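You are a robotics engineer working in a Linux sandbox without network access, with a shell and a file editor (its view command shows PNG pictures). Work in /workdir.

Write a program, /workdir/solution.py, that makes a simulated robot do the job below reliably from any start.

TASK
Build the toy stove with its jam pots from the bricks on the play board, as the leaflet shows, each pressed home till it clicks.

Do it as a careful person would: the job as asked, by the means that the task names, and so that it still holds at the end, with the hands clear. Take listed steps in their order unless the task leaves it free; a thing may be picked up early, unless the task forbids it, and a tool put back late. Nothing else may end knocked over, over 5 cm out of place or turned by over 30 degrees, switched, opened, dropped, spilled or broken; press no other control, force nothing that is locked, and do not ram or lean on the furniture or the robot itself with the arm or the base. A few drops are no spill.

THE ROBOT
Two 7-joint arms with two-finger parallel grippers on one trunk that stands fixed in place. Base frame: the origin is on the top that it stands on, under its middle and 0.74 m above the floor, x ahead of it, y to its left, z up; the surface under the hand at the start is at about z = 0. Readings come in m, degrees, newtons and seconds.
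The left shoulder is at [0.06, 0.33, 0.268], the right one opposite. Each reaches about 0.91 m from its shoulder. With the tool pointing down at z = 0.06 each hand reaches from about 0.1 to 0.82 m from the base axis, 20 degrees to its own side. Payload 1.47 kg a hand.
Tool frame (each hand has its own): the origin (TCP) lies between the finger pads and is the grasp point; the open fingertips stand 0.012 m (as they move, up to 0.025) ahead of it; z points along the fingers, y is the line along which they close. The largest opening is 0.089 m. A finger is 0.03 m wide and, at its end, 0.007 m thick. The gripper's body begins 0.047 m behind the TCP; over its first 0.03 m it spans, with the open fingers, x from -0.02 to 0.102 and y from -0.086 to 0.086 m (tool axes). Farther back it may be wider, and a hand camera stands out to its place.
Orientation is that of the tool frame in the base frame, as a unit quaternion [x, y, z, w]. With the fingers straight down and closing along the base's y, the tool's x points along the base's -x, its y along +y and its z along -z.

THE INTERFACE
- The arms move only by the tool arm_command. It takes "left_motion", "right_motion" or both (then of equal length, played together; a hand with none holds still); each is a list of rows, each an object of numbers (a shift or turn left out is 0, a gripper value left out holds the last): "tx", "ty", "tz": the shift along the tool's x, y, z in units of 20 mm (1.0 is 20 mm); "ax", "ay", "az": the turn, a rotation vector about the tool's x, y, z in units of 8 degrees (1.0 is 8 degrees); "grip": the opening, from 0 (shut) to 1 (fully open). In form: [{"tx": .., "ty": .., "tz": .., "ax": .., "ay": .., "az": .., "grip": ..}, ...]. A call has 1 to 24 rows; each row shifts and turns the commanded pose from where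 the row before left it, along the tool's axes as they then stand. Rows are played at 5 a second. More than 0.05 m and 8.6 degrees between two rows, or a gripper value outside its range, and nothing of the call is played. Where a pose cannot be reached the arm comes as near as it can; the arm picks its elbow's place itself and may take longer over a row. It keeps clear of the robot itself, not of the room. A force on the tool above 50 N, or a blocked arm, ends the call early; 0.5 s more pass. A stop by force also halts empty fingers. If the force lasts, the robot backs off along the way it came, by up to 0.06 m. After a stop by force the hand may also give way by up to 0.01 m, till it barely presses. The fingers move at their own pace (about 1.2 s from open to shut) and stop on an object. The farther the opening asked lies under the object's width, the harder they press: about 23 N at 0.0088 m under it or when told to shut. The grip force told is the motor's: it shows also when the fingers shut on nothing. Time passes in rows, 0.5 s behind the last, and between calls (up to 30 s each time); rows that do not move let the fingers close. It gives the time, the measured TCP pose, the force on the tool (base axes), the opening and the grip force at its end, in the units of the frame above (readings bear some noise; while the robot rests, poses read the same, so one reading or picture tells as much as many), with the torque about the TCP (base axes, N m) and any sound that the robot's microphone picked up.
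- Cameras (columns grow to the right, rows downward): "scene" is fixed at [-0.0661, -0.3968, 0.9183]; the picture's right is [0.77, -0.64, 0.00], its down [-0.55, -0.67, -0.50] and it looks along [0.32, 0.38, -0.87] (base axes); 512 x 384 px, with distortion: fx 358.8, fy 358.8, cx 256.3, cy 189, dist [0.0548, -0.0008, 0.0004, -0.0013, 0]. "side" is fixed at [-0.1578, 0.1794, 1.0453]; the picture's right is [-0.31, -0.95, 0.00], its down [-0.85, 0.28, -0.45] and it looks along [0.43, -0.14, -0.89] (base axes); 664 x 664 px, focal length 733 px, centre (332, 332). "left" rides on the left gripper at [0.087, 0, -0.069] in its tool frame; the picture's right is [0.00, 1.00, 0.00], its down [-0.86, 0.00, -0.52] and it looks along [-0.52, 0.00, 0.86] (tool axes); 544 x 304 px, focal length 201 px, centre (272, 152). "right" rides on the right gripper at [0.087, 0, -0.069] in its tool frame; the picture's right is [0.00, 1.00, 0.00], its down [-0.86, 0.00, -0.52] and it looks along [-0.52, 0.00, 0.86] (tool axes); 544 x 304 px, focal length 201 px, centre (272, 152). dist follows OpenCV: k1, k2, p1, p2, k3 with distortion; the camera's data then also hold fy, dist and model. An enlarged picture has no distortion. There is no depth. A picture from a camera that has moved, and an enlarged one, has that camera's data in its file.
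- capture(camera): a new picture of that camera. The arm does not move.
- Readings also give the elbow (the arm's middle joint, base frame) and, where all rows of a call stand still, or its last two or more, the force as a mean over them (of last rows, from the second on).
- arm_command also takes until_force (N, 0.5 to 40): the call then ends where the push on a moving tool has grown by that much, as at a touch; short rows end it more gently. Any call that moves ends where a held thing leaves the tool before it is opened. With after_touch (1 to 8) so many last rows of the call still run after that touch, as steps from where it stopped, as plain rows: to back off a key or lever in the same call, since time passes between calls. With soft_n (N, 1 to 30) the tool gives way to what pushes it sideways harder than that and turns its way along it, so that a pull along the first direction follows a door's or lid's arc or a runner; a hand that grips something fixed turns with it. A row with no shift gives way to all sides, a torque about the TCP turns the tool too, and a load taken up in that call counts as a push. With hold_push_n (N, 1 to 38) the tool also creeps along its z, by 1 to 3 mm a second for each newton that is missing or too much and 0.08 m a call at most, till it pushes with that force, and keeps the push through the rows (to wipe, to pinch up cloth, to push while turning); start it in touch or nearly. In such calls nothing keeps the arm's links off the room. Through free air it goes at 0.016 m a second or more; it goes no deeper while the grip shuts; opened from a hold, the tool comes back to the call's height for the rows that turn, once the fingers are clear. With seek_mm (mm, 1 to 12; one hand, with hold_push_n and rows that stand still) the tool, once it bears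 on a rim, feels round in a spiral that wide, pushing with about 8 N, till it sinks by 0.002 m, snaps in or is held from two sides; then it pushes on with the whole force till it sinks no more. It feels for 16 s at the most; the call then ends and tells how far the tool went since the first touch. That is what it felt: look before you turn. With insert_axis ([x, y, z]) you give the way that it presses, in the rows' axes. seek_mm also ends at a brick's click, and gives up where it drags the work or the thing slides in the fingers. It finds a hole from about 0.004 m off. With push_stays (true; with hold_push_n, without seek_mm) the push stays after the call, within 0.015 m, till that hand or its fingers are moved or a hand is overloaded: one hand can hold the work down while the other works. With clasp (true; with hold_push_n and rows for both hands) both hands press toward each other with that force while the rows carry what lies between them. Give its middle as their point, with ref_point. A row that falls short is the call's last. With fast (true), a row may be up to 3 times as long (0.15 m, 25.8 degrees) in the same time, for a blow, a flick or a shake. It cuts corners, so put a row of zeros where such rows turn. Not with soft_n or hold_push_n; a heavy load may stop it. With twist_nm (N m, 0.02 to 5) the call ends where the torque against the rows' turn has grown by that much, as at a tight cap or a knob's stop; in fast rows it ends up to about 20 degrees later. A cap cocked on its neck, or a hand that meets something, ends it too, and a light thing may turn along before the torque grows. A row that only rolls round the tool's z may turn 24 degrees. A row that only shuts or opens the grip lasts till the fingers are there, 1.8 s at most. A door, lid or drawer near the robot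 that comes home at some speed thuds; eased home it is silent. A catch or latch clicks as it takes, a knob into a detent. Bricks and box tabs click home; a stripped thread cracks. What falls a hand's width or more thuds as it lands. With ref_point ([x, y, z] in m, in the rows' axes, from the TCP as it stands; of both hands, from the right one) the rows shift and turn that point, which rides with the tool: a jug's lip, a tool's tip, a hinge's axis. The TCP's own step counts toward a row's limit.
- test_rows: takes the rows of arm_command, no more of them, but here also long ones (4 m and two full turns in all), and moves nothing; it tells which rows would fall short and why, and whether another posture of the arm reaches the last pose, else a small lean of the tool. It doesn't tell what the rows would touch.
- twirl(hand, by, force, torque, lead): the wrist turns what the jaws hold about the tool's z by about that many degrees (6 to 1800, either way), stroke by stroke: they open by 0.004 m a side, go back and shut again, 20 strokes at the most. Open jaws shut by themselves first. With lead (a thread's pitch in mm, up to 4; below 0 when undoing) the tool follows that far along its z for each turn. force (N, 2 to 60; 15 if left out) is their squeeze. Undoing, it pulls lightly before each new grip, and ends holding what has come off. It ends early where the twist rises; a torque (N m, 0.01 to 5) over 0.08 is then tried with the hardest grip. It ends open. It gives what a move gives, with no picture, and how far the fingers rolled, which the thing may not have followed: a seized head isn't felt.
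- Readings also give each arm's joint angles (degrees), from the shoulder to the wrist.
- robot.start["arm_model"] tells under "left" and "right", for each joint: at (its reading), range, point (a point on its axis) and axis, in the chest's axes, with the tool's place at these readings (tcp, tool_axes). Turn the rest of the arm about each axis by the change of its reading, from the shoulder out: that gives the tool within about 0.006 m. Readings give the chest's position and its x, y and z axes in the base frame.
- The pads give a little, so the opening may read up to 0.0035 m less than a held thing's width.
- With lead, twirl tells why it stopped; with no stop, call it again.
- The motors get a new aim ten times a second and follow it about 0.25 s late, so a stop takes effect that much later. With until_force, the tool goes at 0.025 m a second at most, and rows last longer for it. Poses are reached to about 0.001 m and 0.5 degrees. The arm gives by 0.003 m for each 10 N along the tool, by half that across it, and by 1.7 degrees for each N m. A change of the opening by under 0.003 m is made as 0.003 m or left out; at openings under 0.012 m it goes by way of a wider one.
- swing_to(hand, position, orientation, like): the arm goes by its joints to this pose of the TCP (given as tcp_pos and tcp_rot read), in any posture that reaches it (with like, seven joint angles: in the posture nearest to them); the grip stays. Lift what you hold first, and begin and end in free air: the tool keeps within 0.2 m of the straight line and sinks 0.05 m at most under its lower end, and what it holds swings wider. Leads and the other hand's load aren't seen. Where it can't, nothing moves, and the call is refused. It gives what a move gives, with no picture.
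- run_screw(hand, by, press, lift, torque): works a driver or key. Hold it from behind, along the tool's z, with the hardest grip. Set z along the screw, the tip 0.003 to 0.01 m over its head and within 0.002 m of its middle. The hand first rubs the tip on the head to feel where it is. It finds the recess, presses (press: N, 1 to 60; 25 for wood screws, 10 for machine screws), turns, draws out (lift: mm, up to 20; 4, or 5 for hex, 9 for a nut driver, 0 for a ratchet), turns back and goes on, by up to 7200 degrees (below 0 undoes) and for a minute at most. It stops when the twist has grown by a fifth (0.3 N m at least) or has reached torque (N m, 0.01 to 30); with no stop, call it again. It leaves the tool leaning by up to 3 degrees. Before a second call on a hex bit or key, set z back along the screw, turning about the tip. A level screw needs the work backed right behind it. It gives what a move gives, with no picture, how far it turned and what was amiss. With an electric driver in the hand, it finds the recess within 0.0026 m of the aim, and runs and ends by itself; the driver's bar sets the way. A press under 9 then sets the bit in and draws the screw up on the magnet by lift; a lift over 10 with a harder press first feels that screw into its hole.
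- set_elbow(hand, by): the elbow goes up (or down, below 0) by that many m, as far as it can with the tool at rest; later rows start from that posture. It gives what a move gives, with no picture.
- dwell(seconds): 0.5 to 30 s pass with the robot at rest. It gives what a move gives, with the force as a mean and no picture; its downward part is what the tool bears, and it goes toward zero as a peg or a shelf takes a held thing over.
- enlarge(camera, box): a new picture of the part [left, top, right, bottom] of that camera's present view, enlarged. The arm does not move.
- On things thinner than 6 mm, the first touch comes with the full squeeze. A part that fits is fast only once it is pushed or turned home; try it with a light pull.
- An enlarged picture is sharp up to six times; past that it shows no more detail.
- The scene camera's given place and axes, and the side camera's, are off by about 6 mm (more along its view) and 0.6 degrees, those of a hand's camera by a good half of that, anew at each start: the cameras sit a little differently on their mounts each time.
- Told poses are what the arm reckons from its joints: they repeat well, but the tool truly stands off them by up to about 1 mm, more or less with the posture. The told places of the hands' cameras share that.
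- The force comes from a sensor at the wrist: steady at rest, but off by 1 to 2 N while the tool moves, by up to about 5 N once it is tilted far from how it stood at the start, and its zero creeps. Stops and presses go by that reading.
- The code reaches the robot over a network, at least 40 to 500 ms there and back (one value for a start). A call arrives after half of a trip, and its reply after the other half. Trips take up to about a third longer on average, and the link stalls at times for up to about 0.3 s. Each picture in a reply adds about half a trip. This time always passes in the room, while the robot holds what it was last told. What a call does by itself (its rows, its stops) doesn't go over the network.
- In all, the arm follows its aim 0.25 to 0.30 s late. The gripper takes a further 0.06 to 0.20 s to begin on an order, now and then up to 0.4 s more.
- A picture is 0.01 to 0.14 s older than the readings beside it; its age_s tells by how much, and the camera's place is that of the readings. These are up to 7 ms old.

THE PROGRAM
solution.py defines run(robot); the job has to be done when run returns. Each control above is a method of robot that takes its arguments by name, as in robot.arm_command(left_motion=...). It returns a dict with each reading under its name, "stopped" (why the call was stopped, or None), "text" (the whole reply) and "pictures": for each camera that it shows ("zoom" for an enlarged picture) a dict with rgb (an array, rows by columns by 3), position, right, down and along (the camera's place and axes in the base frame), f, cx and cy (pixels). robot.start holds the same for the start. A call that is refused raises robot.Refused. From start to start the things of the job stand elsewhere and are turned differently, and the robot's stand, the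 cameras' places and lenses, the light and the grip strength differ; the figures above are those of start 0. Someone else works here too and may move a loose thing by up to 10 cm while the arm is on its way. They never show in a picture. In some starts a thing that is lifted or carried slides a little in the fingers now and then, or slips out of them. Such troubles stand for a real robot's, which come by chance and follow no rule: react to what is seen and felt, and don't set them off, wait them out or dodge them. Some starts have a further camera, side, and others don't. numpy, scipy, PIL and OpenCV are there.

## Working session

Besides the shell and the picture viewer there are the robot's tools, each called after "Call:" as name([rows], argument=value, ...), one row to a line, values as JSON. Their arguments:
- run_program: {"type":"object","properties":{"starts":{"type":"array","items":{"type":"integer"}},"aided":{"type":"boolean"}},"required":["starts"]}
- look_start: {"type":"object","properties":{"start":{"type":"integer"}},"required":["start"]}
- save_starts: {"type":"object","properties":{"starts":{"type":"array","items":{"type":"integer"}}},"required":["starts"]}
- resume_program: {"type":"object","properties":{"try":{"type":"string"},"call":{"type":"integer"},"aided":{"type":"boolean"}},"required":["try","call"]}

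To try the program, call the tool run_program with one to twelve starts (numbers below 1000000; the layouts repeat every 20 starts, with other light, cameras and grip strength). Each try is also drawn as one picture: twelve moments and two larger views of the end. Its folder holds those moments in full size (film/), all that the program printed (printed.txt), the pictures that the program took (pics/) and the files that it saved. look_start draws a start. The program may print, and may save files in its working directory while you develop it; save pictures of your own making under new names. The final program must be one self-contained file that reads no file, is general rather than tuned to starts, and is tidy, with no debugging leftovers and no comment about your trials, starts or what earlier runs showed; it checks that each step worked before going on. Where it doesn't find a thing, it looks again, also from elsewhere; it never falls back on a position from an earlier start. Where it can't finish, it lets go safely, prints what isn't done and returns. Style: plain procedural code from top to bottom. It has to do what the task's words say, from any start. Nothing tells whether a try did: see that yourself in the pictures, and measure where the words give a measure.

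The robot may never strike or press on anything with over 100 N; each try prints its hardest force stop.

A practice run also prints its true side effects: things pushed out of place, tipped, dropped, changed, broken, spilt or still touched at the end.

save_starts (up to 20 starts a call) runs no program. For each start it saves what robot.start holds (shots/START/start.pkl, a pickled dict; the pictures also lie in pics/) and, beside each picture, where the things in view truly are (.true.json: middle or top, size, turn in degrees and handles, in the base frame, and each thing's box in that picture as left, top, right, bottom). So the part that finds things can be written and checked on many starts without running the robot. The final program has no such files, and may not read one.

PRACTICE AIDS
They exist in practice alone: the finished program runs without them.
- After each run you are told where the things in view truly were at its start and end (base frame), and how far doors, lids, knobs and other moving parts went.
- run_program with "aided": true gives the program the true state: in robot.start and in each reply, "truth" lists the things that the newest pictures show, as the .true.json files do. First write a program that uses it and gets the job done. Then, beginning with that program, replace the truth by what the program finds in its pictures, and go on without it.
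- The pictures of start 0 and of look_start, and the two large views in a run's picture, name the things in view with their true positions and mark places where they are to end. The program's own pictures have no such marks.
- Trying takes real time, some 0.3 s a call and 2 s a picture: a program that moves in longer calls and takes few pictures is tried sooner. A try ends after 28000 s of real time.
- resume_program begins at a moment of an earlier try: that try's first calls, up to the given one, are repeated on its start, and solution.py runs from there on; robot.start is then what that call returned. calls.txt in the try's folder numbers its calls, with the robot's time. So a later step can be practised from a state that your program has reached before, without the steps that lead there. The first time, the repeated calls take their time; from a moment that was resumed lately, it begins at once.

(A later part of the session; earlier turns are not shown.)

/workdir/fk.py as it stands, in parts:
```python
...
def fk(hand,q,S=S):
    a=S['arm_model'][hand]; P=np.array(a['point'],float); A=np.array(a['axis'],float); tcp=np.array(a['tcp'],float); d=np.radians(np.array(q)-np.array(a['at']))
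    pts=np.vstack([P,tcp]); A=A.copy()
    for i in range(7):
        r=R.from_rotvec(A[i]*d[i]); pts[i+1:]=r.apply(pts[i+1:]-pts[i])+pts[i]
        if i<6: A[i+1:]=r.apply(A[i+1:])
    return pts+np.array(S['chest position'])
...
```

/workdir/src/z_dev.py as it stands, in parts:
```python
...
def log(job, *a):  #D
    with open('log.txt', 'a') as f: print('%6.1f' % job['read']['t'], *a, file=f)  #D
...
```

```bash
cd /workdir && cat src/f_find.py; cat fk.py; cat lg.sh; cat e2.py; cat exp.sh
```

```text
# ---------------------------------------------------------------- finding the loose bricks

RANGE = 0.58
SHADES = ["black", "grey", "white"]


def alone(shape):
    return [(shape, np.eye(4))]


def kinds_left(job):
    return [step[:2] for step in STEPS[len(job["model"]) - 1:]]


def kind_of(brick):
    return brick["colour"], brick["shape"]


def colour_of(job, view, shape, T, blockers):
    """Which of the colours that this shape is still wanted in the brick has (None if it has none of them), and how
    light its darkest parts are, which glare doesn't reach, against the ground round it, which shares its shadow."""
    size, inside, free = pixel_size(view, T[:3, 3]), silhouette(view, [body_solid(shape, T)]), silhouette(view, blockers) == 0
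    mask = (cv2.erode(inside, disc(0.001 / size)) > 0) & free
    around = (cv2.dilate(inside, disc(0.02 / size)) > cv2.dilate(inside, disc(0.004 / size))) & free
    if not mask.any() or not around.any():
        return None, 0
    board, table = job["tones"][view["hand"]]
    warmth, greenness, _ = (view["tone"][mask] - (board + table) / 2).T
    light = np.percentile(view["tone"][..., 2][mask], 3) - np.median(view["tone"][..., 2][around])
    job["tone log"] = np.round([*np.percentile(warmth, (50, 80)), np.median(greenness), light], 2)  #D
    if np.percentile(warmth, 80) > 0.7:
        likely = ["yellow", "orange", "red"]
    elif np.median(greenness) > 0.15:
        likely = []
    elif np.median(warmth) < -0.42 or np.median(greenness) < -0.15:
        likely = ["purple" if np.median(greenness) < 0.45 * np.median(warmth) else "blue"]
    else:
        likely = SHADES if light < -1.4 else SHADES[::-1]
    return next((colour for colour in likely if (colour, shape) in kinds_left(job)), None), light


def settle_shades(job, shape):
    """Once all black, grey and white bricks of a shape are found, tell them apart by comparing them."""
    wanted = sorted((colour for colour, other in kinds_left(job) if other == shape and colour in SHADES), key=SHADES.index)
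    known = [brick for brick in job["loose"] if brick["shape"] == shape and brick["colour"] in SHADES]
    if len(known) == len(wanted):
        for brick, colour in zip(sorted(known, key=lambda brick: brick["light"]), wanted):
            brick["colour"] = colour


def outline_misfit(view, bare, shape, T, others):
    """The share of a brick's upper face that shows bare ground, and the share just round the brick that doesn't."""
    size, (centre, half, is_round) = pixel_size(view, T[:3, 3]), body_solid(shape, T)
    inside, free = silhouette(view, solids_of(shape, T)), cv2.dilate(silhouette(view, others), disc(0.003 / size)) == 0
    axis = np.abs(T[2, :3]).argmax()
    lifted = pose(T[:3, axis] * np.sign(T[2, axis]) * 1.8 * half[axis]) @ centre
    upper = inside & silhouette(view, [(lifted, half, is_round)])
    within = (cv2.erode(upper, disc(0.0015 / size)) > 0) & free
    beyond = (cv2.dilate(inside, disc(0.008 / size)) > cv2.dilate(inside, disc(0.003 / size))) & free
    return (bare & within).sum() / (within.sum() + 1), (~bare & beyond).sum() / (beyond.sum() + 1)


def resting(shape, middle, floor, turn):
    """The brick in this orientation, lying on the floor with its middle over this point."""
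    depth = -apply(turn, surface_points(shape) - (0, 0, SHAPES[shape][2] / 2))[:, 2].min()
    return pose((*middle[:2], floor + depth)) @ turn @ pose((0, 0, -SHAPES[shape][2] / 2))


def upright_turns(shape):
    step = 15 if SHAPES[shape][0] < 3 else 6 if SHAPES[shape][0] < 6 else 4
    return [spin("z", yaw) for yaw in range(0, symmetry(shape), step)]


def fallen_turns(shape):
    sides = [spin("x", 90)] + ([spin("y", 90)] if shape in ("2x3 brick", "1x2 brick") else [])
    step = 10 if SHAPES[shape][0] < 6 else 5
    turns = [spin("z", yaw) @ side for side in sides for yaw in range(0, 360, step)]
    return turns + [turn @ spin("x", 180) for turn in upright_turns(shape)]


def ground_under(job, shape, T):
    """The height of a brick's lowest point, and that of the lowest ground under it and close round it."""
    points = apply(T, surface_points(shape))
    return points[:, 2].min(), cell_value(job["floor"], points + 0.5 * (points - points.mean(0))).min()


def grounded(job, view, shape, T):
    """The pose moved along the line of sight onto the table or the board, if it is about there."""
    if tilt_of(T) < 2.5:
        middle = middle_of(shape, T)
        T = level_pose(pose(middle - T[:3, 3]) @ T, middle[2] - SHAPES[shape][2] / 2)
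    lowest, floor = ground_under(job, shape, T)
    change = (BOARD if lowest > BOARD / 2 else floor) - lowest
    return nearer_and_farther(view, T, [change])[0] if -0.003 <= change <= 0.005 else T


def unexplained(view, shape, T, blockers):
    """The share of the clear edges within a brick's outline that its model doesn't have."""
    size = pixel_size(view, T[:3, 3])
    inside = cv2.erode(silhouette(view, [body_solid(shape, T)]), disc(0.001 / size)) > silhouette(view, blockers)
    pixels = project(view, apply(T, visible_edges(alone(shape), T, view["T"][:3, 3], (), 0.0006)[:, :3]))
    drawn = np.zeros(inside.shape, np.uint8)
    drawn[tuple(np.round(pixels[in_picture(view, pixels)]).astype(int).T[::-1])] = 1
    weight = view["strength"] ** 4 * inside
    return weight[cv2.dilate(drawn, disc(max(0.001 / size, 2))) == 0].sum() / (weight.sum() + 1e-9)


def buried(job, shape, T):
    """How far a brick would reach into the table (m), and the share of its body that would lie within the model."""
    centre, half, _ = body_solid(shape, T)
    points = apply(centre, 0.55 * half * np.array(list(product((-1, 0, 1), repeat=3))))
    inside = [(np.abs(apply(inverse(P), points)) < size).all(1) for P, size, _ in model_solids(job)]
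    return -apply(T, surface_points(shape))[:, 2].min(), np.any(inside, 0).mean()


def fitted(job, view, bare, shape, T, others):
    """A brick fitted from this pose, with its merit."""
    eye = view["T"][:3, 3]
    blockers = view["fingers"] + (model_solids(job) if share_hidden(job, shape, T, eye) > 0 else [])
    for _ in range(2):
        T, quality = refine([view], alone(shape), T, blockers, (T, (0.004, 0.004, 0.002, 0.15, 0.15, 0.15)), 0.0016)
    holes, spill = outline_misfit(view, bare, shape, T, others + view["fingers"])
    colour, light = colour_of(job, view, shape, T, view["fingers"])
    sunk, within = buried(job, shape, T)
    odd = unexplained(view, shape, T, view["fingers"])
    merit = quality - holes - 0.6 * spill - 0.4 * odd - (colour is None)
    merit -= 50 * max(sunk - 0.003, 0) + 2 * within + max(share_hidden(job, shape, T, eye) - 0.3, 0)
    return {"colour": colour, "light": light, "shape": shape, "T": grounded(job, view, shape, T),
            "tone": job.get("tone log"), "raw": T, "odd": odd,  #D
            "quality": quality, "holes": holes, "merit": merit}


def best_fit(job, view, bare, shape, guesses, reach, others, tries=1):
    found = search(view, alone(shape), guesses, reach, view["fingers"])[:tries]
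    return max((fitted(job, view, bare, shape, T, others) for _, T in found), key=lambda fit: fit["merit"])


def on_its_grid(job, view, bare, fit, others):
    """A fit, or a better one that lies a stud or more farther along: the rows of studs match there, too."""
    while 0.1 < fit["merit"] < 0.7 and not SHAPES[fit["shape"]][3]:
        shifts = [PITCH * np.eye(3)[axis] * sign for axis in (0, 1) for sign in (1, -1) if SHAPES[fit["shape"]][axis] > 1]
        other = max((fitted(job, view, bare, fit["shape"], fit["T"] @ pose(shift), others) for shift in shifts),
                    key=lambda fit: fit["merit"])
        if other["merit"] < fit["merit"] + 0.03:
            break
        fit = other
    return fit


def solids_round(job, spot):
    """The model, and the loose bricks but the one at this spot."""
    here = [brick for brick in job["loose"] if norm(middle_of(brick["shape"], brick["T"])[:2] - spot[:2]) < 0.02]
    return [body_solid(shape, T) for shape, T in all_parts(job, here)]


def shapes_left(job):
    return [shape for shape in SHAPES if shape in [kind[1] for kind in kinds_left(job)]]


def turned_about(T, point, turn):
    return pose(point, turn) @ pose(-np.asarray(point)) @ T


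def sides_of(shape):
    """Directions, some 14 degrees apart, from which a brick can be seen, but for those that show the same."""
    for latitude in np.radians(np.linspace(-90, 90, 13)):
        count = int(symmetry(shape) / 15 * np.cos(latitude) + 0.5) or 1
        for longitude in np.radians(np.arange(count) * symmetry(shape) / count):
            yield np.array([np.cos(longitude) * np.cos(latitude), np.sin(longitude) * np.cos(latitude), np.sin(latitude)])


def tumbled(job, view, edges, shape, spot, reach):
    """The best fit of a brick that may lie in any way near a spot. The search uses the view edges, which may be the
    same view with all known edges left out."""
    eye, found = view["T"][:3, 3], []
    sight = (eye - spot) / norm(eye - spot)
    for side in sides_of(shape):
        T = pose(spot, Rotation.align_vectors(sight, side)[0].as_rotvec()) @ pose((0, 0, -SHAPES[shape][2] / 2))
        rows = visible_edges(alone(shape), T, eye, (), 0.0015)
        angles = np.arange(0, 2 * np.pi, min(0.0035 / half_size(shape).max(), 0.2))
        matches = [slide_search(edges, rows, turned_about(T, spot, sight * angle), reach) for angle in angles]
        found += [((score - 0.1) * np.sqrt(len(rows)), T) for score, T in sorted(matches, key=lambda match: -match[0])[:2]]
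    fits, bare, others = [], bare_ground(job, view)[1], solids_round(job, spot)
    for _, T in sorted(found, key=lambda match: -match[0])[:10]:
        for size in (1, 0.5):
            T = search(edges, alone(shape), nearer_and_farther(view, T, size * np.arange(-3, 4) * 0.006), 0.003)[0][1]
            turns = np.radians(6 * size) * np.vstack([np.zeros(3), np.eye(3), -np.eye(3)])
            T = search(edges, alone(shape), [turned_about(T, middle_of(shape, T), turn) for turn in turns], 0.003)[0][1]
        fits.append(fitted(job, view, bare, shape, T, others))
    return max(fits, key=lambda fit: fit["merit"])


def convincing(fit):
    return fit["merit"] > 0.42 and fit["quality"] > 0.5 and fit["holes"] < 0.25


def lost_shapes(job):
    return sorted({shape for _, shape in missing(job)}) if job["last seen"] is not None else []


def identify(job, view, spot, reach):
    """The brick that lies near a spot; None if no shape fits."""
    bare, floor = bare_ground(job, view)[1], float(cell_value(job["floor"], spot))
    shapes, others = shapes_left(job), solids_round(job, spot)

    def guesses(shape, turns):
        return [resting(shape, spot, floor, turn) for turn in turns]

    def leaning(fit):
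        middle = middle_of(fit["shape"], fit["T"])
        level = pose(turn=turn_of(level_pose(fit["T"], 0)))
        return [resting(fit["shape"], middle, 0, pose(turn=np.radians(lean) * np.array([np.cos(way), np.sin(way), 0]))
                        @ level @ spin("z", yaw))
                for lean in (9, 18) for way in np.arange(8) * np.pi / 4 for yaw in (-6, 0, 6)]

    def ranked(fits):
        return sorted(fits, key=lambda fit: -fit["merit"])

    def upright(tries):
        return [best_fit(job, view, bare, shape, guesses(shape, upright_turns(shape)), reach, others, tries) for shape in shapes]

    fits = ranked(upright(1))
    if fits[0]["merit"] < 0.65:
        fits = ranked(upright(3))
        fits = ranked([on_its_grid(job, view, bare, fit, others) for fit in fits[:2]] + fits[2:])
        fits = ranked(fits + [best_fit(job, view, bare, fit["shape"], leaning(fit), 0.012, others, 2) for fit in fits[:3]])
    if fits[0]["merit"] < 0.55:
        fits = ranked(fits + [best_fit(job, view, bare, shape, guesses(shape, fallen_turns(shape)), reach, others, 2)
                              for shape in shapes])
    if 0.1 < fits[0]["merit"] < 0.55:
        middle = middle_of(fits[0]["shape"], fits[0]["T"])
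        fits = ranked(fits + [tumbled(job, view, view, shape, middle, 0.02) for shape in lost_shapes(job)[:2]])
    log(job, "  identify", np.round(spot * 1000), *["| %s m%.2f q%.2f h%.2f o%.2f t%.0f" % (f["shape"], f["merit"], f["quality"], f["holes"], f["odd"], tilt_of(f["T"])) for f in fits[:3]])  #D
    return fits[0] if convincing(fits[0]) else None


def remember(job, brick):
    """Enter a brick, in place of any that was thought to lie there."""
    middle = middle_of(brick["shape"], brick["T"])
    job["loose"] = [other for other in job["loose"] if norm(middle_of(other["shape"], other["T"]) - middle) > 0.014] + [brick]
    settle_shades(job, brick["shape"])
    log(job, "  found", brick["colour"], brick["shape"], fmt(brick["T"]), "raw z %.1f" % (1000 * brick.get("raw", brick["T"])[2, 3]), "m %.2f" % brick.get("merit", 0), brick.get("tone"))  #D


def forget(job, brick):
    job["loose"] = [other for other in job["loose"] if other is not brick]


def look_again(job, hand, brick):
    """Look closely at where a brick should lie. Gives the brick that does lie there, or None."""
    shape, spot = brick["shape"], middle_of(brick["shape"], brick["T"])
    view = look(job, hand, spot, 0.045 + 2 * half_size(shape).max())
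    bare, others = bare_ground(job, view)[1], solids_round(job, spot)
    seen = best_fit(job, view, bare, shape, [brick["T"] @ spin("z", yaw) for yaw in (0, -4, 4)], 0.006, others)
    seen = on_its_grid(job, view, bare, seen, others)
    forget(job, brick)
    job["last seen"] = spot
    if seen["merit"] < 0.55:
        log(job, "  doubt m%.2f q%.2f" % (seen["merit"], seen["quality"]))  #D
        other = identify(job, view, spot, 0.025)
        if seen["merit"] < 0.42 or (other and other["merit"] > seen["merit"] + 0.08):
            seen = other
    if seen:
        if seen["shape"] == shape and norm(middle_of(shape, seen["T"]) - spot) < 0.01:
            seen.update(colour=brick["colour"], light=brick.get("light", seen["light"]))
        remember(job, seen)
    return seen


def strange_edges(job, view, plate):
    """The view without the edges of the model, wherever that shows as it should, and of the known loose bricks."""
    rows = visible_edges(job["model"], plate, view["T"][:3, 3], view["fingers"], 0.0005)
    pixels, normals = project_edges(view, rows, plate)
    offsets, clear = edge_offsets(view, pixels, normals, 1.5)
    shown, size = in_picture(view, pixels), pixel_size(view, plate[:3, 3])
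    cells = tuple(np.round(pixels[shown]).astype(int).T[::-1])
    drawn, borne_out = np.zeros((2, *view["size"][::-1]), np.float32)
    np.add.at(drawn, cells, 1)
    np.add.at(borne_out, cells, (clear * (np.abs(offsets) < 1.2))[shown])
    share = ndimage.gaussian_filter(borne_out, 0.003 / size) / (ndimage.gaussian_filter(drawn, 0.003 / size) + 1e-6)
    known = cv2.dilate(np.uint8((drawn > 0) & (share > 0.42)), disc(0.002 / size))
    loose = [solid for brick in job["loose"] for solid in solids_of(brick["shape"], brick["T"])]
    known |= cv2.dilate(silhouette(view, loose + view["fingers"]), disc(0.003 / size))
    return dict(view, field=view["field"] * (known == 0)[..., None], clearness=view["clearness"] * (known == 0))


def look_over_model(job, hand):
    """Look for a lost brick on the model and close round it."""
    view = look(job, hand, np.array([*job["plate"][:2, 3], model_top(job) / 2]), 0.19)
    plate, _ = refine([view], job["model"], search(view, job["model"], [job["plate"]], 0.004, view["fingers"])[0][1],
                      view["fingers"], (job["plate"], (0.005, 0.005, 0.002, 0.02, 0.02, 0.05)))
    edges, size = strange_edges(job, view, plate), pixel_size(view, plate[:3, 3])
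    near = cv2.dilate(silhouette(view, model_solids(job)), disc(0.015 / size))
    strangeness = ndimage.gaussian_filter(edges["clearness"] ** 3, 0.008 / size) * near
    points = np.vstack([apply(T, surface_points(shape)) for shape, T in built_parts(job)])
    for _ in range(2):
        pixel = np.array(np.unravel_index(strangeness.argmax(), strangeness.shape)[::-1])
        ray = [on_level(view, pixel, z) for z in np.arange(model_top(job) + 0.01, BOARD + 0.006, -0.003)]
        spot = next((point for point in ray if norm(points - point).min() < 0.008), ray[-1])
        fits = [tumbled(job, view, edges, shape, spot, 0.025) for shape in lost_shapes(job)[:2]]
        log(job, "  on model", np.round(spot * 1000), "s %.3f" % strangeness.max(), *["| %s m%.2f q%.2f h%.2f o%.2f %s" % (f["shape"], f["merit"], f["quality"], f["holes"], f["odd"], fmt(f["T"])) for f in fits])  #D
        for fit in fits:
            if convincing(fit):
                remember(job, fit)
                return
        strangeness[norm(pixel_grid(view) - pixel) < 0.025 / size] = 0


def glance(job, hand):
    """Take a whole view, bring the map and the list of bricks up to date, and look closely at what is new."""
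    wide = look(job, hand)
    on_board, bare = bare_ground(job, wide)
    labels, _ = ndimage.label(bare)
    bare &= np.bincount(labels.ravel())[labels] > 600
    seen, free = map_view(job, wide, on_board & bare, bare)
    eye = wide["T"][:3, 3]
    for brick in job["loose"]:
        if norm(brick["T"][:2, 3] - eye[:2]) < eye[2] and in_picture(wide, project(wide, brick["T"][:3, 3]), 25) \
                and outline_misfit(wide, bare, brick["shape"], brick["T"], wide["fingers"])[0] > 0.4:
            log(job, "  gone?", kind_of(brick))  #D
            look_again(job, hand, brick)
    update_room(job)
    pixels = project(wide, np.dstack([CELLS, np.full(seen.shape, BOARD / 2)]))
    cut_off = ~in_picture(wide, pixels, 5) | (sample(cv2.dilate(silhouette(wide, wide["fingers"]), disc(9)), pixels) > 0)
    large = cv2.dilate(cv2.morphologyEx(np.uint8(~free), cv2.MORPH_OPEN, disc(0.042 / CELL)), disc(0.01 / CELL))
    near = (norm(CELLS - eye[:2]) < 1.3 * eye[2]) & (norm(CELLS - job["centre"]) < RANGE)
    new = seen & ~free & (large == 0) & near
    job["cleared"] |= free & near
    for _ in range(30):
        known = cv2.dilate(silhouette(wide, [solid for part in all_parts(job) for solid in solids_of(*part)]), disc(3))
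        new &= sample(known, pixels) == 0
        labels, count = ndimage.label(cv2.morphologyEx(np.uint8(new), cv2.MORPH_OPEN, np.ones((3, 3))))
        if not count:
            break
        patch = labels == 1 + np.bincount(labels.ravel())[1:].argmax()
        spot, brick = on_level(wide, pixels[patch].mean(0), 0.014), None
        if not (patch & cut_off).any():
            brick = identify(job, look(job, hand, spot, 0.13), spot, 0.012 + 0.3 * np.ptp(CELLS[patch], axis=0).max())
        if brick:
            remember(job, brick)
        if not brick or patch.sum() * CELL ** 2 < 0.002:
            new &= ~patch
        else:
            new &= norm(CELLS - CELLS[patch].mean(0)) > 0.008
    if lost_shapes(job) and norm(job["plate"][:2, 3] - eye[:2]) < 0.7 * eye[2] \
            and in_picture(wide, project(wide, job["plate"][:3, 3]), 50):
        look_over_model(job, hand)
    update_room(job)
    for brick in job["loose"]:
        lowest, floor = ground_under(job, brick["shape"], brick["T"])
        brick["T"] = above(brick["T"], max(floor - lowest, 0))


def missing(job):
    """The kinds of brick that are still to be built in but whose place isn't known."""
    wanted = kinds_left(job)
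    for brick in job["loose"]:
        if kind_of(brick) in wanted:
            wanted.remove(kind_of(brick))
    return wanted


def in_sight(job, hand, tool, points):
    """Which points on the table this hand's camera would see well from a pose, with the fingers open."""
    lens = dict(job["lens"][hand], T=tool @ job["mount"][hand])
    eye = lens["T"][:3, 3]
    solids = robot_solids(job, 0.015) + [body_solid(shape, T) for shape, T in built_parts(job)[1::3]]
    solids += [(T, half + 0.004, False) for T, half, _ in finger_solids(tool, OPENING)]
    seen = in_picture(lens, project(lens, points), 25) & (norm(points[:, :2] - eye[:2]) < 1.1 * eye[2])
    seen[seen] = ~hidden(points[seen], eye, solids)
    return seen


def hunt(job, found):
    """Look from one place after another until found() is true: each time from where most is in sight of the
    ground that hasn't been seen bare yet, above all near the place where a brick was seen last."""
    if found():
        return True
    cells = CELLS[::4, ::4].reshape(-1, 2)
    cells = cells[(norm(cells - job["centre"]) < RANGE) & (cell_value(job["room"], cells) > 0.01)]
    on_model = over_plate(job, cells)
    points, views = np.column_stack([cells, np.where(on_model, model_top(job), 0.01)]), []
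    for hand, x, y, yaw in product(HANDS, (0.1, 0.2, 0.3, 0.4), np.arange(-1, 5) * 0.12, range(0, 360, 45)):
        tool = downward((x, job["centre"][1] + HANDS[hand] * y, LOOKOUT), yaw)
        if effort(job, hand, tool) < 2 and gap_to_tall_things(job, tool, gripper_boxes(OPENING, OPENING)) > 0.03:
            views.append((hand, tool, in_sight(job, hand, tool, points)))
    likely = np.ones(len(cells))
    if job["last seen"] is not None:
        likely += 100 * np.exp(-(norm(cells - job["last seen"][:2]) / 0.1) ** 2)
    for _ in range(min(16, len(views))):
        open_ground = ~job["cleared"] & (cv2.dilate(np.uint8(footprints(job)), disc(3)) == 0)
        weights = likely * (cell_value(open_ground, cells) | on_model)
        worth = [weights[seen].sum() / (3 + effort(job, hand, tool) + (hand != job["busy"])) for hand, tool, seen in views]
        hand, tool, seen = views.pop(int(np.argmax(worth)))
        likely[seen] *= 0.5
        take_turn(job, hand)
        if travel(job, hand, tool, OPENING):
            glance(job, hand)
        if found():
            return True
    return False
import pickle,numpy as np,re,sys,glob
from scipy.spatial.transform import Rotation as R
np.set_printoptions(suppress=True,precision=3,linewidth=200)
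S=pickle.load(open('/workdir/shots/4/start.pkl','rb'))
def fk(hand,q,S=S):
    a=S['arm_model'][hand]; P=np.array(a['point'],float); A=np.array(a['axis'],float); tcp=np.array(a['tcp'],float); d=np.radians(np.array(q)-np.array(a['at']))
    pts=np.vstack([P,tcp]); A=A.copy()
    for i in range(7):
        r=R.from_rotvec(A[i]*d[i]); pts[i+1:]=r.apply(pts[i+1:]-pts[i])+pts[i]
        if i<6: A[i+1:]=r.apply(A[i+1:])
    return pts+np.array(S['chest position'])
if __name__=='__main__':
    a=S['arm_model']['right']; print({k:np.array(v) for k,v in a.items()}); print(S['right_elbow'])
    for q in ([-101,65,124,169,-48,81,26],[-86,95,108,168,-66,106,40],[-84,102,108,168,-68,113,43],[-81,89,136,145,-48,114,62]): print(fk('right',q))
#!/bin/bash
# condensed log: lg.sh RUN [from-time] [to-time]
awk -v a=${2:-0} -v b=${3:-99999} '$1+0>=a && $1+0<=b || $1+0==0' runs/$1/log.txt | grep -v "other arm gap" | sed 's/stopped in row.*asked.*/TOUCH/; s/; the commanded.*//; s/, .insert_axis.: \[[^]]*\]//; s/, .soft_n.: 1.5//; s/ \[ *-\?[0-9]\+ \+-\?[0-9]\+ \+-\?[0-9]\+ \+-\?[0-9]\+ \+-\?[0-9]\+ \+-\?[0-9]\+ \+-\?[0-9]\+\]//; s/  */ /g' | cut -c1-${W:-190}

def _run(robot):
    job = pickle.load(open("/workdir/runs/016_start20/job15.pkl", "rb")); job.update(robot=robot, read=robot.start, clicks=0, busy="right")
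    for b in job["loose"]: b["light"] = -1
    job["loose"] = [b for b in job["loose"] if b["colour"] != "black"]
    hand = "right"
    push_down(job, hand, 0.0076, (13, 18, 22, 26))
    set_width(job, hand, 0.04); move(job, hand, [above(tool_pose(job, hand), 0.05)])
    job["model"].append((STEPS[14][1], seat_of(STEPS[14])))
    log(job, "STEP 16")
    log(job, "result", build_step(job, STEPS[15]))
    job["model"].append((STEPS[15][1], seat_of(STEPS[15])))
    full = job["model"]
    def tips(step, n):
        hand = job["busy"]
        job["model"] = full[:n] + full[n + 1:]
        job["clicks"] = 0; log(job, "TIPS", step)
        tool = pressing_pose(job, hand, step)
        job["model"] = full
        if tool is not None and travel(job, hand, above(tool, 0.03), 0.04):
            set_width(job, hand, 0)
            if feel_to(job, hand, [above(tool, 0.006)]):
                push_down(job, hand, 0.009, (16, 22, 27, 32, 38))
            move(job, hand, [above(tool, 0.04)])
        log(job, "clicks", job["clicks"])
    for step, n in ((STEPS[15], 16), (STEPS[14], 15), (STEPS[13], 14), (STEPS[11], 12), (("white", "small round brick", 1, 3, HOB, 0), 9), (("white", "small round brick", 6, 3, HOB, 0), 9)):
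        tips(step, n)
#!/bin/bash
# usage: exp.sh body.py  -> solution.py = sources + body (body defines run)
cat src/*.py "$1" > solution.py
```

```bash
cd /workdir && ls runs && cat > elb.py <<'E'
import re,sys,numpy as np,pickle,glob,os
from fk import fk
def rows(run):
    n=int(run.split('start')[-1])
    p='/workdir/shots/%d/start.pkl'%(n%20)
    S=pickle.load(open(p,'rb'))
    for l in open('runs/%s/log.txt'%run):
        m=re.match(r'\s*([\d.]+)\s+> ([lr]) .*?\[\s*(-?\d+)\s+(-?\d+)\s+(-?\d+)\s+(-?\d+)\s+(-?\d+)\s+(-?\d+)\s+(-?\d+)\s*\]',l)
        if m:
            h='left' if m[2]=='l' else 'right'
            q=[int(m[i]) for i in range(3,10)]
            yield float(m[1]),h,q,fk(h,q,S),l
if __name__=='__main__':
  for run in sys.argv[1:]:
    for h in ('left','right'):
        r=[x for x in rows(run) if x[1]==h]
        if not r: continue
        z=np.array([x[3][3][2] for x in r]); k=z.argmin()
        print(run,h,'n',len(r),'elbow z pct',np.round(np.percentile(z,(0,5,25,50)),2),'at t',r[k][0],r[k][2],'elbow',np.round(r[k][3][3],2),'wrist',np.round(r[k][3][5],2))
E
python3 elb.py $(ls runs | grep -E '^0(1[0-9]|2[0-9])_') 2>&1 | cut -c1-220
```

```text
002_start2
003_start2
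004_start1
005_start1
006_start1
007_start2
007_start7
008_start13
008_start18
009_start11
009_start13
009_start18
009_start8
010_start0
011_start11
011_start12
011_start13
011_start14
011_start15
011_start16
011_start19
011_start3
011_start6
011_start7
011_start8
011_start9
012_start0
013_start1
013_start8
014_start8
015_start8
016_start20
016_start21
016_start31
017_start20
018_start20
019_start0
020_start20
021_start20
022_start22
022_start23
022_start24
023_start23
024_start24
010_start0 left n 10 elbow z pct [0.5  0.5  0.51 0.56] at t 55.5 [24, -49, -14, 151, -11, 77, -73] elbow [-0.11  0.42  0.5 ] wrist [0.23 0.33 0.5 ]
010_start0 right n 12 elbow z pct [0.46 0.48 0.5  0.54] at t 126.5 [33, -58, -40, 146, -33, 86, -78] elbow [-0.11 -0.48  0.46] wrist [ 0.24 -0.45  0.5 ]
011_start11 left n 12 elbow z pct [0.48 0.48 0.51 0.52] at t 35.5 [5, -53, 33, 162, 28, 68, 90] elbow [-0.15  0.32  0.48] wrist [0.17 0.19 0.42]
011_start11 right n 12 elbow z pct [0.49 0.5  0.51 0.52] at t 84.7 [28, 34, 54, 96, -30, 66, -93] elbow [ 0.21 -0.2   0.49] wrist [0.25 0.14 0.41]
011_start12 left n 10 elbow z pct [0.43 0.45 0.49 0.56] at t 67.3 [38, -62, -55, 134, -47, 92, -88] elbow [-0.11  0.51  0.43] wrist [0.24 0.56 0.5 ]
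011_start12 right n 12 elbow z pct [0.48 0.49 0.5  0.55] at t 131.7 [22, -52, -33, 147, -26, 81, -85] elbow [-0.12 -0.43  0.48] wrist [ 0.23 -0.44  0.5 ]
011_start13 left n 15 elbow z pct [0.43 0.44 0.5  0.51] at t 142.1 [-20, -64, -41, 146, -36, 90, -21] elbow [-0.18  0.28  0.43] wrist [0.04 0.54 0.5 ]
011_start13 right n 17 elbow z pct [0.4  0.42 0.46 0.49] at t 127.8 [-74, -64, 84, 79, 65, 100, 144] elbow [ 0.04 -0.06  0.4 ] wrist [0.31 0.13 0.49]
011_start14 left n 12 elbow z pct [0.49 0.49 0.51 0.52] at t 97.5 [29, -52, -25, 150, -20, 80, -74] elbow [-0.11  0.45  0.49] wrist [0.24 0.37 0.5 ]
011_start14 right n 16 elbow z pct [0.43 0.44 0.51 0.53] at t 287.2 [10, -64, 38, 148, 34, 90, -1] elbow [-0.19 -0.34  0.43] wrist [ 0.09 -0.14  0.5 ]
011_start15 left n 12 elbow z pct [0.49 0.5  0.52 0.53] at t 60.6 [20, -51, -29, 149, -22, 79, -84] elbow [-0.12  0.42  0.49] wrist [0.23 0.42 0.49]
011_start15 right n 12 elbow z pct [0.5  0.5  0.52 0.53] at t 117.3 [18, -49, -16, 151, -12, 77, -80] elbow [-0.11 -0.4   0.5 ] wrist [ 0.23 -0.36  0.5 ]
011_start16 left n 10 elbow z pct [0.41 0.43 0.48 0.55] at t 55.4 [43, -68, -55, 134, -50, 97, -84] elbow [-0.1   0.54  0.41] wrist [0.24 0.56 0.5 ]
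011_start16 right n 12 elbow z pct [0.5  0.5  0.5  0.55] at t 108.8 [14, -48, -29, 147, -22, 78, -92] elbow [-0.12 -0.4   0.5 ] wrist [ 0.23 -0.44  0.5 ]
011_start19 left n 11 elbow z pct [0.49 0.5  0.52 0.55] at t 64.4 [20, -51, -28, 149, -22, 79, -84] elbow [-0.12  0.42  0.49] wrist [0.23 0.41 0.5 ]
011_start19 right n 14 elbow z pct [0.5  0.5  0.51 0.53] at t 108.2 [20, -49, -16, 151, -12, 77, -78] elbow [-0.11 -0.41  0.5 ] wrist [ 0.23 -0.35  0.5 ]
011_start3 left n 12 elbow z pct [0.48 0.5  0.52 0.53] at t 39.5 [-10, -50, 47, 155, 37, 69, 82] elbow [-0.13  0.26  0.48] wrist [0.2  0.16 0.42]
011_start3 right n 12 elbow z pct [0.5  0.5  0.52 0.53] at t 136.7 [19, -49, -17, 151, -13, 77, -79] elbow [-0.11 -0.41  0.5 ] wrist [ 0.23 -0.36  0.5 ]
011_start6 left n 12 elbow z pct [0.48 0.5  0.52 0.53] at t 53.0 [25, -52, -31, 148, -24, 81, -82] elbow [-0.11  0.44  0.48] wrist [0.24 0.42 0.5 ]
011_start6 right n 12 elbow z pct [0.5  0.5  0.52 0.53] at t 118.3 [16, -48, -14, 150, -11, 77, -80] elbow [-0.11 -0.39  0.5 ] wrist [ 0.24 -0.35  0.5 ]
011_start7 left n 12 elbow z pct [0.45 0.47 0.51 0.52] at t 39.3 [-24, -59, 42, 161, 37, 74, 82] elbow [-0.14  0.2   0.45] wrist [0.21 0.22 0.42]
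011_start7 right n 12 elbow z pct [0.45 0.46 0.47 0.5 ] at t 114.3 [40, 45, 44, 73, -30, 74, -96] elbow [ 0.22 -0.15  0.45] wrist [0.29 0.19 0.42]
011_start8 left n 10 elbow z pct [0.46 0.48 0.5  0.56] at t 59.8 [30, -56, -47, 140, -37, 86, -88] elbow [-0.11  0.47  0.46] wrist [0.23 0.51 0.5 ]
011_start8 right n 12 elbow z pct [0.48 0.49 0.5  0.54] at t 117.1 [24, -51, -42, 143, -32, 82, -90] elbow [-0.11 -0.44  0.48] wrist [ 0.24 -0.49  0.49]
011_start9 left n 10 elbow z pct [0.49 0.5  0.51 0.56] at t 59.8 [17, -50, -31, 147, -23, 79, -89] elbow [-0.12  0.41  0.49] wrist [0.23 0.44 0.5 ]
011_start9 right n 12 elbow z pct [0.44 0.46 0.49 0.52] at t 111.7 [35, -59, -55, 134, -44, 89, -91] elbow [-0.11 -0.5   0.44] wrist [ 0.23 -0.56  0.5 ]
012_start0 left n 94 elbow z pct [0.48 0.51 0.54 0.56] at t 432.1 [-73, -56, -4, 155, -4, 81, 60] elbow [-0.01  0.13  0.48] wrist [0.08 0.47 0.5 ]
012_start0 right n 36 elbow z pct [0.45 0.47 0.5  0.55] at t 120.0 [33, -59, -40, 146, -34, 86, -78] elbow [-0.11 -0.48  0.45] wrist [ 0.23 -0.45  0.5 ]
013_start1 left n 204 elbow z pct [0.49 0.54 0.56 0.56] at t 538.9 [9, -50, -19, 151, -15, 78, 16] elbow [-0.13  0.38  0.49] wrist [0.22 0.4  0.5 ]
013_start1 right n 11 elbow z pct [0.48 0.49 0.5  0.56] at t 114.6 [23, -52, -35, 146, -28, 81, -86] elbow [-0.12 -0.44  0.48] wrist [ 0.23 -0.45  0.5 ]
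013_start8 left n 92 elbow z pct [0.46 0.52 0.55 0.56] at t 361.9 [41, -59, -32, 150, -27, 85, 30] elbow [-0.09  0.5   0.46] wrist [0.23 0.38 0.5 ]
013_start8 right n 208 elbow z pct [0.48 0.52 0.53 0.54] at t 111.4 [23, -51, -41, 143, -32, 82, -90] elbow [-0.11 -0.44  0.48] wrist [ 0.23 -0.48  0.5 ]
Traceback (most recent call last):
  File "/workdir/elb.py", line 16, in <module>
    r=[x for x in rows(run) if x[1]==h]
                  ~~~~^^^^^
  File "/workdir/elb.py", line 7, in rows
    for l in open('runs/%s/log.txt'%run):
             ~~~~^^^^^^^^^^^^^^^^^^^^^^^
FileNotFoundError: [Errno 2] No such file or directory: 'runs/014_start8/log.txt'
```

```bash
cd /workdir && python3 fk.py | cut -c1-260; W=260 ./lg.sh 024_start24 905 945; grep -n "blocked" runs/*/log.txt | cut -c1-330
```

```text
{'at': array([  83.32,  -21.2 ,  -52.15,  124.44,  -17.53,   69.77, -140.64]), 'range': array([[-175.,  175.],
       [-116.,  118.],
       [-175.,  175.],
       [  -3.,  181.],
       [-175.,  175.],
       [ -95.,  178.],
       [-175.,  175.]]), 'point': array([[ 0.06 , -0.33 ,  0.   ],
       [ 0.06 , -0.33 ,  0.   ],
       [ 0.048, -0.435,  0.273],
       [ 0.092, -0.41 ,  0.285],
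       [ 0.375, -0.208,  0.236],
       [ 0.375, -0.208,  0.236],
       [ 0.434, -0.16 ,  0.139]]), 'axis': array([[ 0.   ,  0.   ,  1.   ],
       [-0.993,  0.116,  0.   ],
       [-0.042, -0.359,  0.932],
       [-0.524,  0.802,  0.285],
       [ 0.726,  0.596, -0.344],
       [-0.634,  0.773,  0.003],
       [-0.001,  0.003, -1.   ]]), 'slides': array([False, False, False, False, False, False, False]), 'tcp': array([ 0.434, -0.159, -0.01 ]), 'tool_axes': array([[-1.   ,  0.   ,  0.001],
       [ 0.   ,  1.   ,  0.003],
       [-0.001,  0.003, -1.   ]])}
[0.0921, -0.4102, 0.553]
[[ 0.06  -0.33   0.268]
 [ 0.06  -0.33   0.268]
 [ 0.009 -0.591  0.392]
 [ 0.054 -0.587  0.419]
 [ 0.231 -0.291  0.354]
 [ 0.231 -0.291  0.354]
 [ 0.246 -0.233  0.246]
 [ 0.227 -0.252  0.099]]
[[ 0.06  -0.33   0.268]
 [ 0.06  -0.33   0.268]
 [ 0.08  -0.621  0.243]
 [ 0.13  -0.619  0.259]
 [ 0.248 -0.297  0.332]
 [ 0.248 -0.297  0.332]
 [ 0.242 -0.233  0.227]
 [ 0.221 -0.25   0.079]]
[[ 0.06  -0.33   0.268]
 [ 0.06  -0.33   0.268]
 [ 0.09  -0.615  0.207]
 [ 0.14  -0.613  0.223]
 [ 0.247 -0.298  0.334]
 [ 0.247 -0.298  0.334]
 [ 0.24  -0.235  0.228]
 [ 0.221 -0.253  0.081]]
[[ 0.06  -0.33   0.268]
 [ 0.06  -0.33   0.268]
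 [ 0.106 -0.62   0.273]
 [ 0.142 -0.613  0.311]
 [ 0.283 -0.349  0.494]
 [ 0.283 -0.349  0.494]
 [ 0.302 -0.276  0.396]
 [ 0.299 -0.277  0.246]]
 905.3 > l 2 [289. 71.1 121.2] yaw 91.0 lean 0.1 F [-0.3, 0.1, -0.6] w 15.5 20 head pan, tilt: [6.8, 61.5]
 907.1 > l 6 {'until_force': 6} [288.8 71.9 99.1] yaw 91.0 lean 0.3 F [-0.2, 0.1, -0.8] w 15.5 20 head pan, tilt: [6.8, 61.5]
 907.1 picture 128 left zoom 2.0
 907.1 hold [ 0.1 -0.3 0.3] [-0.1 0.1 -0. ] q 0.80 H [-0.8 0.1 34.2] [-180. -0.1 179.8]
 907.1 plate [280.4 72. 5.8] [ 0.1 -0.1 -88.7] q 0.74 outline 0.000
 907.1 hover [-0.2 0.4 7.9] [ -0. 0.3 179.8]
 908.6 > l 2 [288.7 72. 97.1] yaw 91.5 lean 0.3 F [-0.2, 0.1, -0.8] w 15.5 19 head pan, tilt: [6.8, 61.5]
 908.6 before [ 0.4 -0.4 5.9] [-0. -0.2 0.3]
 910.3 > l 8 {'until_force': 4} [288.8 71.7 94.6] yaw 91.5 lean 0.3 F [-0.2, 0.8, 0.5] w 15.5 20 head pan, tilt: [6.8, 61.5] TOUCH
 911.9 > l 5 {'hold_push_n': 13} [289.2 71.5 91.8] yaw 91.5 lean 0.5 F [-2.3, 3.8, 14.8] w 15.5 20 head pan, tilt: [6.8, 61.5] heard: click
 913.5 > l 5 {'hold_push_n': 9} [289.1 71.6 91.7] yaw 91.5 lean 0.4 F [0.1, -2.1, 6.8] w 15.5 20 head pan, tilt: [6.8, 61.5]
 914.5 > l 2 [289. 71.7 91.7] yaw 91.5 lean 0.5 F [-1.1, 0.2, 4.0] w 15.5 20 head pan, tilt: [6.8, 61.5]
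 914.5 after True [ 0.2 -0.5 0.5] [ 0.3 -0.4 0.3]
 916.2 > l 1 [288.9 71.8 91.7] yaw 91.5 lean 0.5 F [-0.3, -0.1, -0.5] w 23.5 0 head pan, tilt: [6.8, 61.5]
 917.4 > l 3 [288.8 72.8 139.7] yaw 91.5 lean 0.5 F [-0.3, -0.1, -0.7] w 23.5 0 head pan, tilt: [6.8, 61.5]
 917.4 picture 129 left zoom 2.1
 917.4 plate [280.3 72.2 5.8] [ 0.1 -0.2 -88.5] q 0.71 outline 0.000
 917.4 proud [ 0. -0. -0.] [-0.3 0.3 0.1] q 0.79
 917.4 STEP 10 ('purple', 'round brick', 1, 1, 0.0448, 0)
 917.4 plan right direct purple cost 5.93 tool [ 219.5 -257.5 41. ] [180. 10. 42.8] H [-5.5 0. 36.5] [177.4 9.7 -15.2]
 922.6 > l 16 [300.7 398.4 252. ] yaw -163.9 lean 0.4 F [-0.1, -0.2, -0.4] w 23.5 0 head pan, tilt: [6.8, 61.5]
 924.9 > r 8 [ 226.7 -250.1 100. ] yaw -137.2 lean 10.2 F [0.3, 0.0, 0.0] w 39.5 0 head pan, tilt: [6.8, 61.5]
 924.9 picture 130 right zoom 3.6
 924.9 found purple round brick [ 211.2 -263.9 6. ] [ 0. 0. 58.1] raw z 5.2 m 0.84 [-0.43 -0.37 -0.57 -2.37]
 924.9 again [1.6 0.6 0. ] [0. 0. 0.3]
 927.0 > r 2 [ 225. -251.2 80.2] yaw -136.9 lean 9.9 F [0.2, 0.0, -0.1] w 39.5 0 head pan, tilt: [6.8, 61.5]
 929.0 > r 10 {'until_force': 6} [ 225. -254.4 81.1] yaw -137.3 lean 9.8 F [0.2, -0.1, -0.4] w 39.5 0 the right forearm leant on something, up to 57 N head pan, tilt: [6.8, 61.5] hardest press of base, trunk or arm so far: 56 N stops so far: 1 stopped in row 1
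 930.0 > r 2 [ 227. -248.7 99.9] yaw -136.7 lean 10.3 F [0.1, -0.1, -0.3] w 39.5 0 head pan, tilt: [6.8, 61.5] hardest press of base, trunk or arm so far: 56 N stops so far: 1
 930.0 picture 131 right zoom 3.6
 930.0 found purple round brick [ 211.1 -263.6 6. ] [ 0. 0. 58.] raw z 5.4 m 0.84 [-0.43 -0.37 -0.57 -2.36]
 930.0 plan right direct purple cost 7.38 tool [ 210.7 -264.2 41. ] [-180. -10. -122.] H [-6.8 0. 34.3] [180. 10. 180.]
 930.0 test_rows: right hand would fall short: row 9 (row 9: the arm would meet the robot's body; short by 0.004 m and 0.0 degrees; another posture of the arm reaches the last pose)
 930.0 test_rows: right hand would fall short: row 11 (row 11: the arm would meet the robot's body; short by 0.01 m and 0.0 degrees; another posture of the arm reaches the last pose)
 930.0 test_rows: right hand would fall short: row 9 (row 9: the arm would meet the robot's body; short by 0.01 m and 0.0 degrees; another posture of the arm reaches the last pose)
 930.0 no way to [ 216.2 -255.3 100.1] [-180. -10. -122.]
 930.0 plan right RELAY purple cost 4.28 tool [ 221.2 -263.9 36. ] [180. 24. -2.] H [ 3. 0. 31.5] [158.9 11.7 -62.2]
 935.4 > r 9 [ 245.2 -264.1 90.7] yaw 177.9 lean 23.9 F [1.3, 0.4, 0.1] w 39.5 0 head pan, tilt: [6.8, 61.5] hardest press of base, trunk or arm so far: 56 N stops so far: 1
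 935.4 picture 132 right zoom 3.5
 935.4 found purple round brick [ 211.5 -263.8 6. ] [ 0. 0. 57.8] raw z 5.3 m 0.90 [-0.48 -0.39 -0.48 -2.62]
 935.4 again [ 0.1 -0.5 0. ] [ 0. 0. -0.2]
 936.7 > r 2 [ 238.6 -265.2 72.9] yaw 177.9 lean 23.9 F [1.2, 0.4, 0.1] w 39.5 0 head pan, tilt: [6.8, 61.5] hardest press of base, trunk or arm so far: 56 N stops so far: 1
 939.5 > r 11 {'until_force': 6} [ 220.9 -265.2 36. ] yaw 177.9 lean 23.9 F [1.1, 0.3, 0.1] w 39.5 0 head pan, tilt: [6.8, 61.5] hardest press of base, trunk or arm so far: 56 N stops so far: 1
 940.8 > r 1 [ 221. -265.1 36. ] yaw 177.9 lean 23.8 F [1.1, 0.3, 0.1] w 31.5 20 head pan, tilt: [6.8, 61.5] hardest press of base, trunk or arm so far: 56 N stops so far: 1
 941.8 > r 2 [ 234.5 -265.2 65.4] yaw 177.7 lean 23.9 F [1.1, 0.2, -0.3] w 31.5 20 head pan, tilt: [6.8, 61.5] hardest press of base, trunk or arm so far: 56 N stops so far: 1
 943.0 > r 3 [ 262.9 -266. 130. ] yaw 177.8 lean 23.9 F [1.0, 0.3, -0.2] w 31.5 20 head pan, tilt: [6.8, 61.5] hardest press of base, trunk or arm so far: 56 N stops so far: 1
 943.0 picture 133 right zoom 3.1
 943.0 hold [-1.7 0.1 0.2] [-0.6 -0.3 0.6] q 0.90 H [ 2.6 0.4 31.4] [158.2 11.6 -62.7]
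runs/008_start18/log.txt:32:  44.0     > l 9  [310.1 218.3 249.1] yaw 86.9 lean 0.1 F [0.4, -0.1, 0.2] w 88.9 0 [ 34 -41  -8 148  -5  73 -64] the left forearm leant on something, up to 32 N hardest press of base, trunk or arm so far: 32 N stops so far: 1 stopped in row 6 (left hand): the arm was blocked (forearm on something out
runs/009_start18/log.txt:56:  65.6     > l 9  [310.8 217.  248.2] yaw 86.6 lean 0.4 F [0.3, 0.0, 0.2] w 88.9 0 [ 34 -41  -8 148  -5  73 -64] the left forearm leant on something, up to 45 N hardest press of base, trunk or arm so far: 45 N stops so far: 1 stopped in row 6 (left hand): the arm was blocked; the commanded pose is now
runs/024_start24/log.txt:732: 929.0     > r 10 {'until_force': 6} [ 225.  -254.4   81.1] yaw -137.3 lean 9.8 F [0.2, -0.1, -0.4] w 39.5 0 [-84 102 108 168 -68 113  43] the right forearm leant on something, up to 57 N head pan, tilt: [6.8, 61.5] hardest press of base, trunk or arm so far: 56 N stops so far: 1 stopped in row 1 (ri
```

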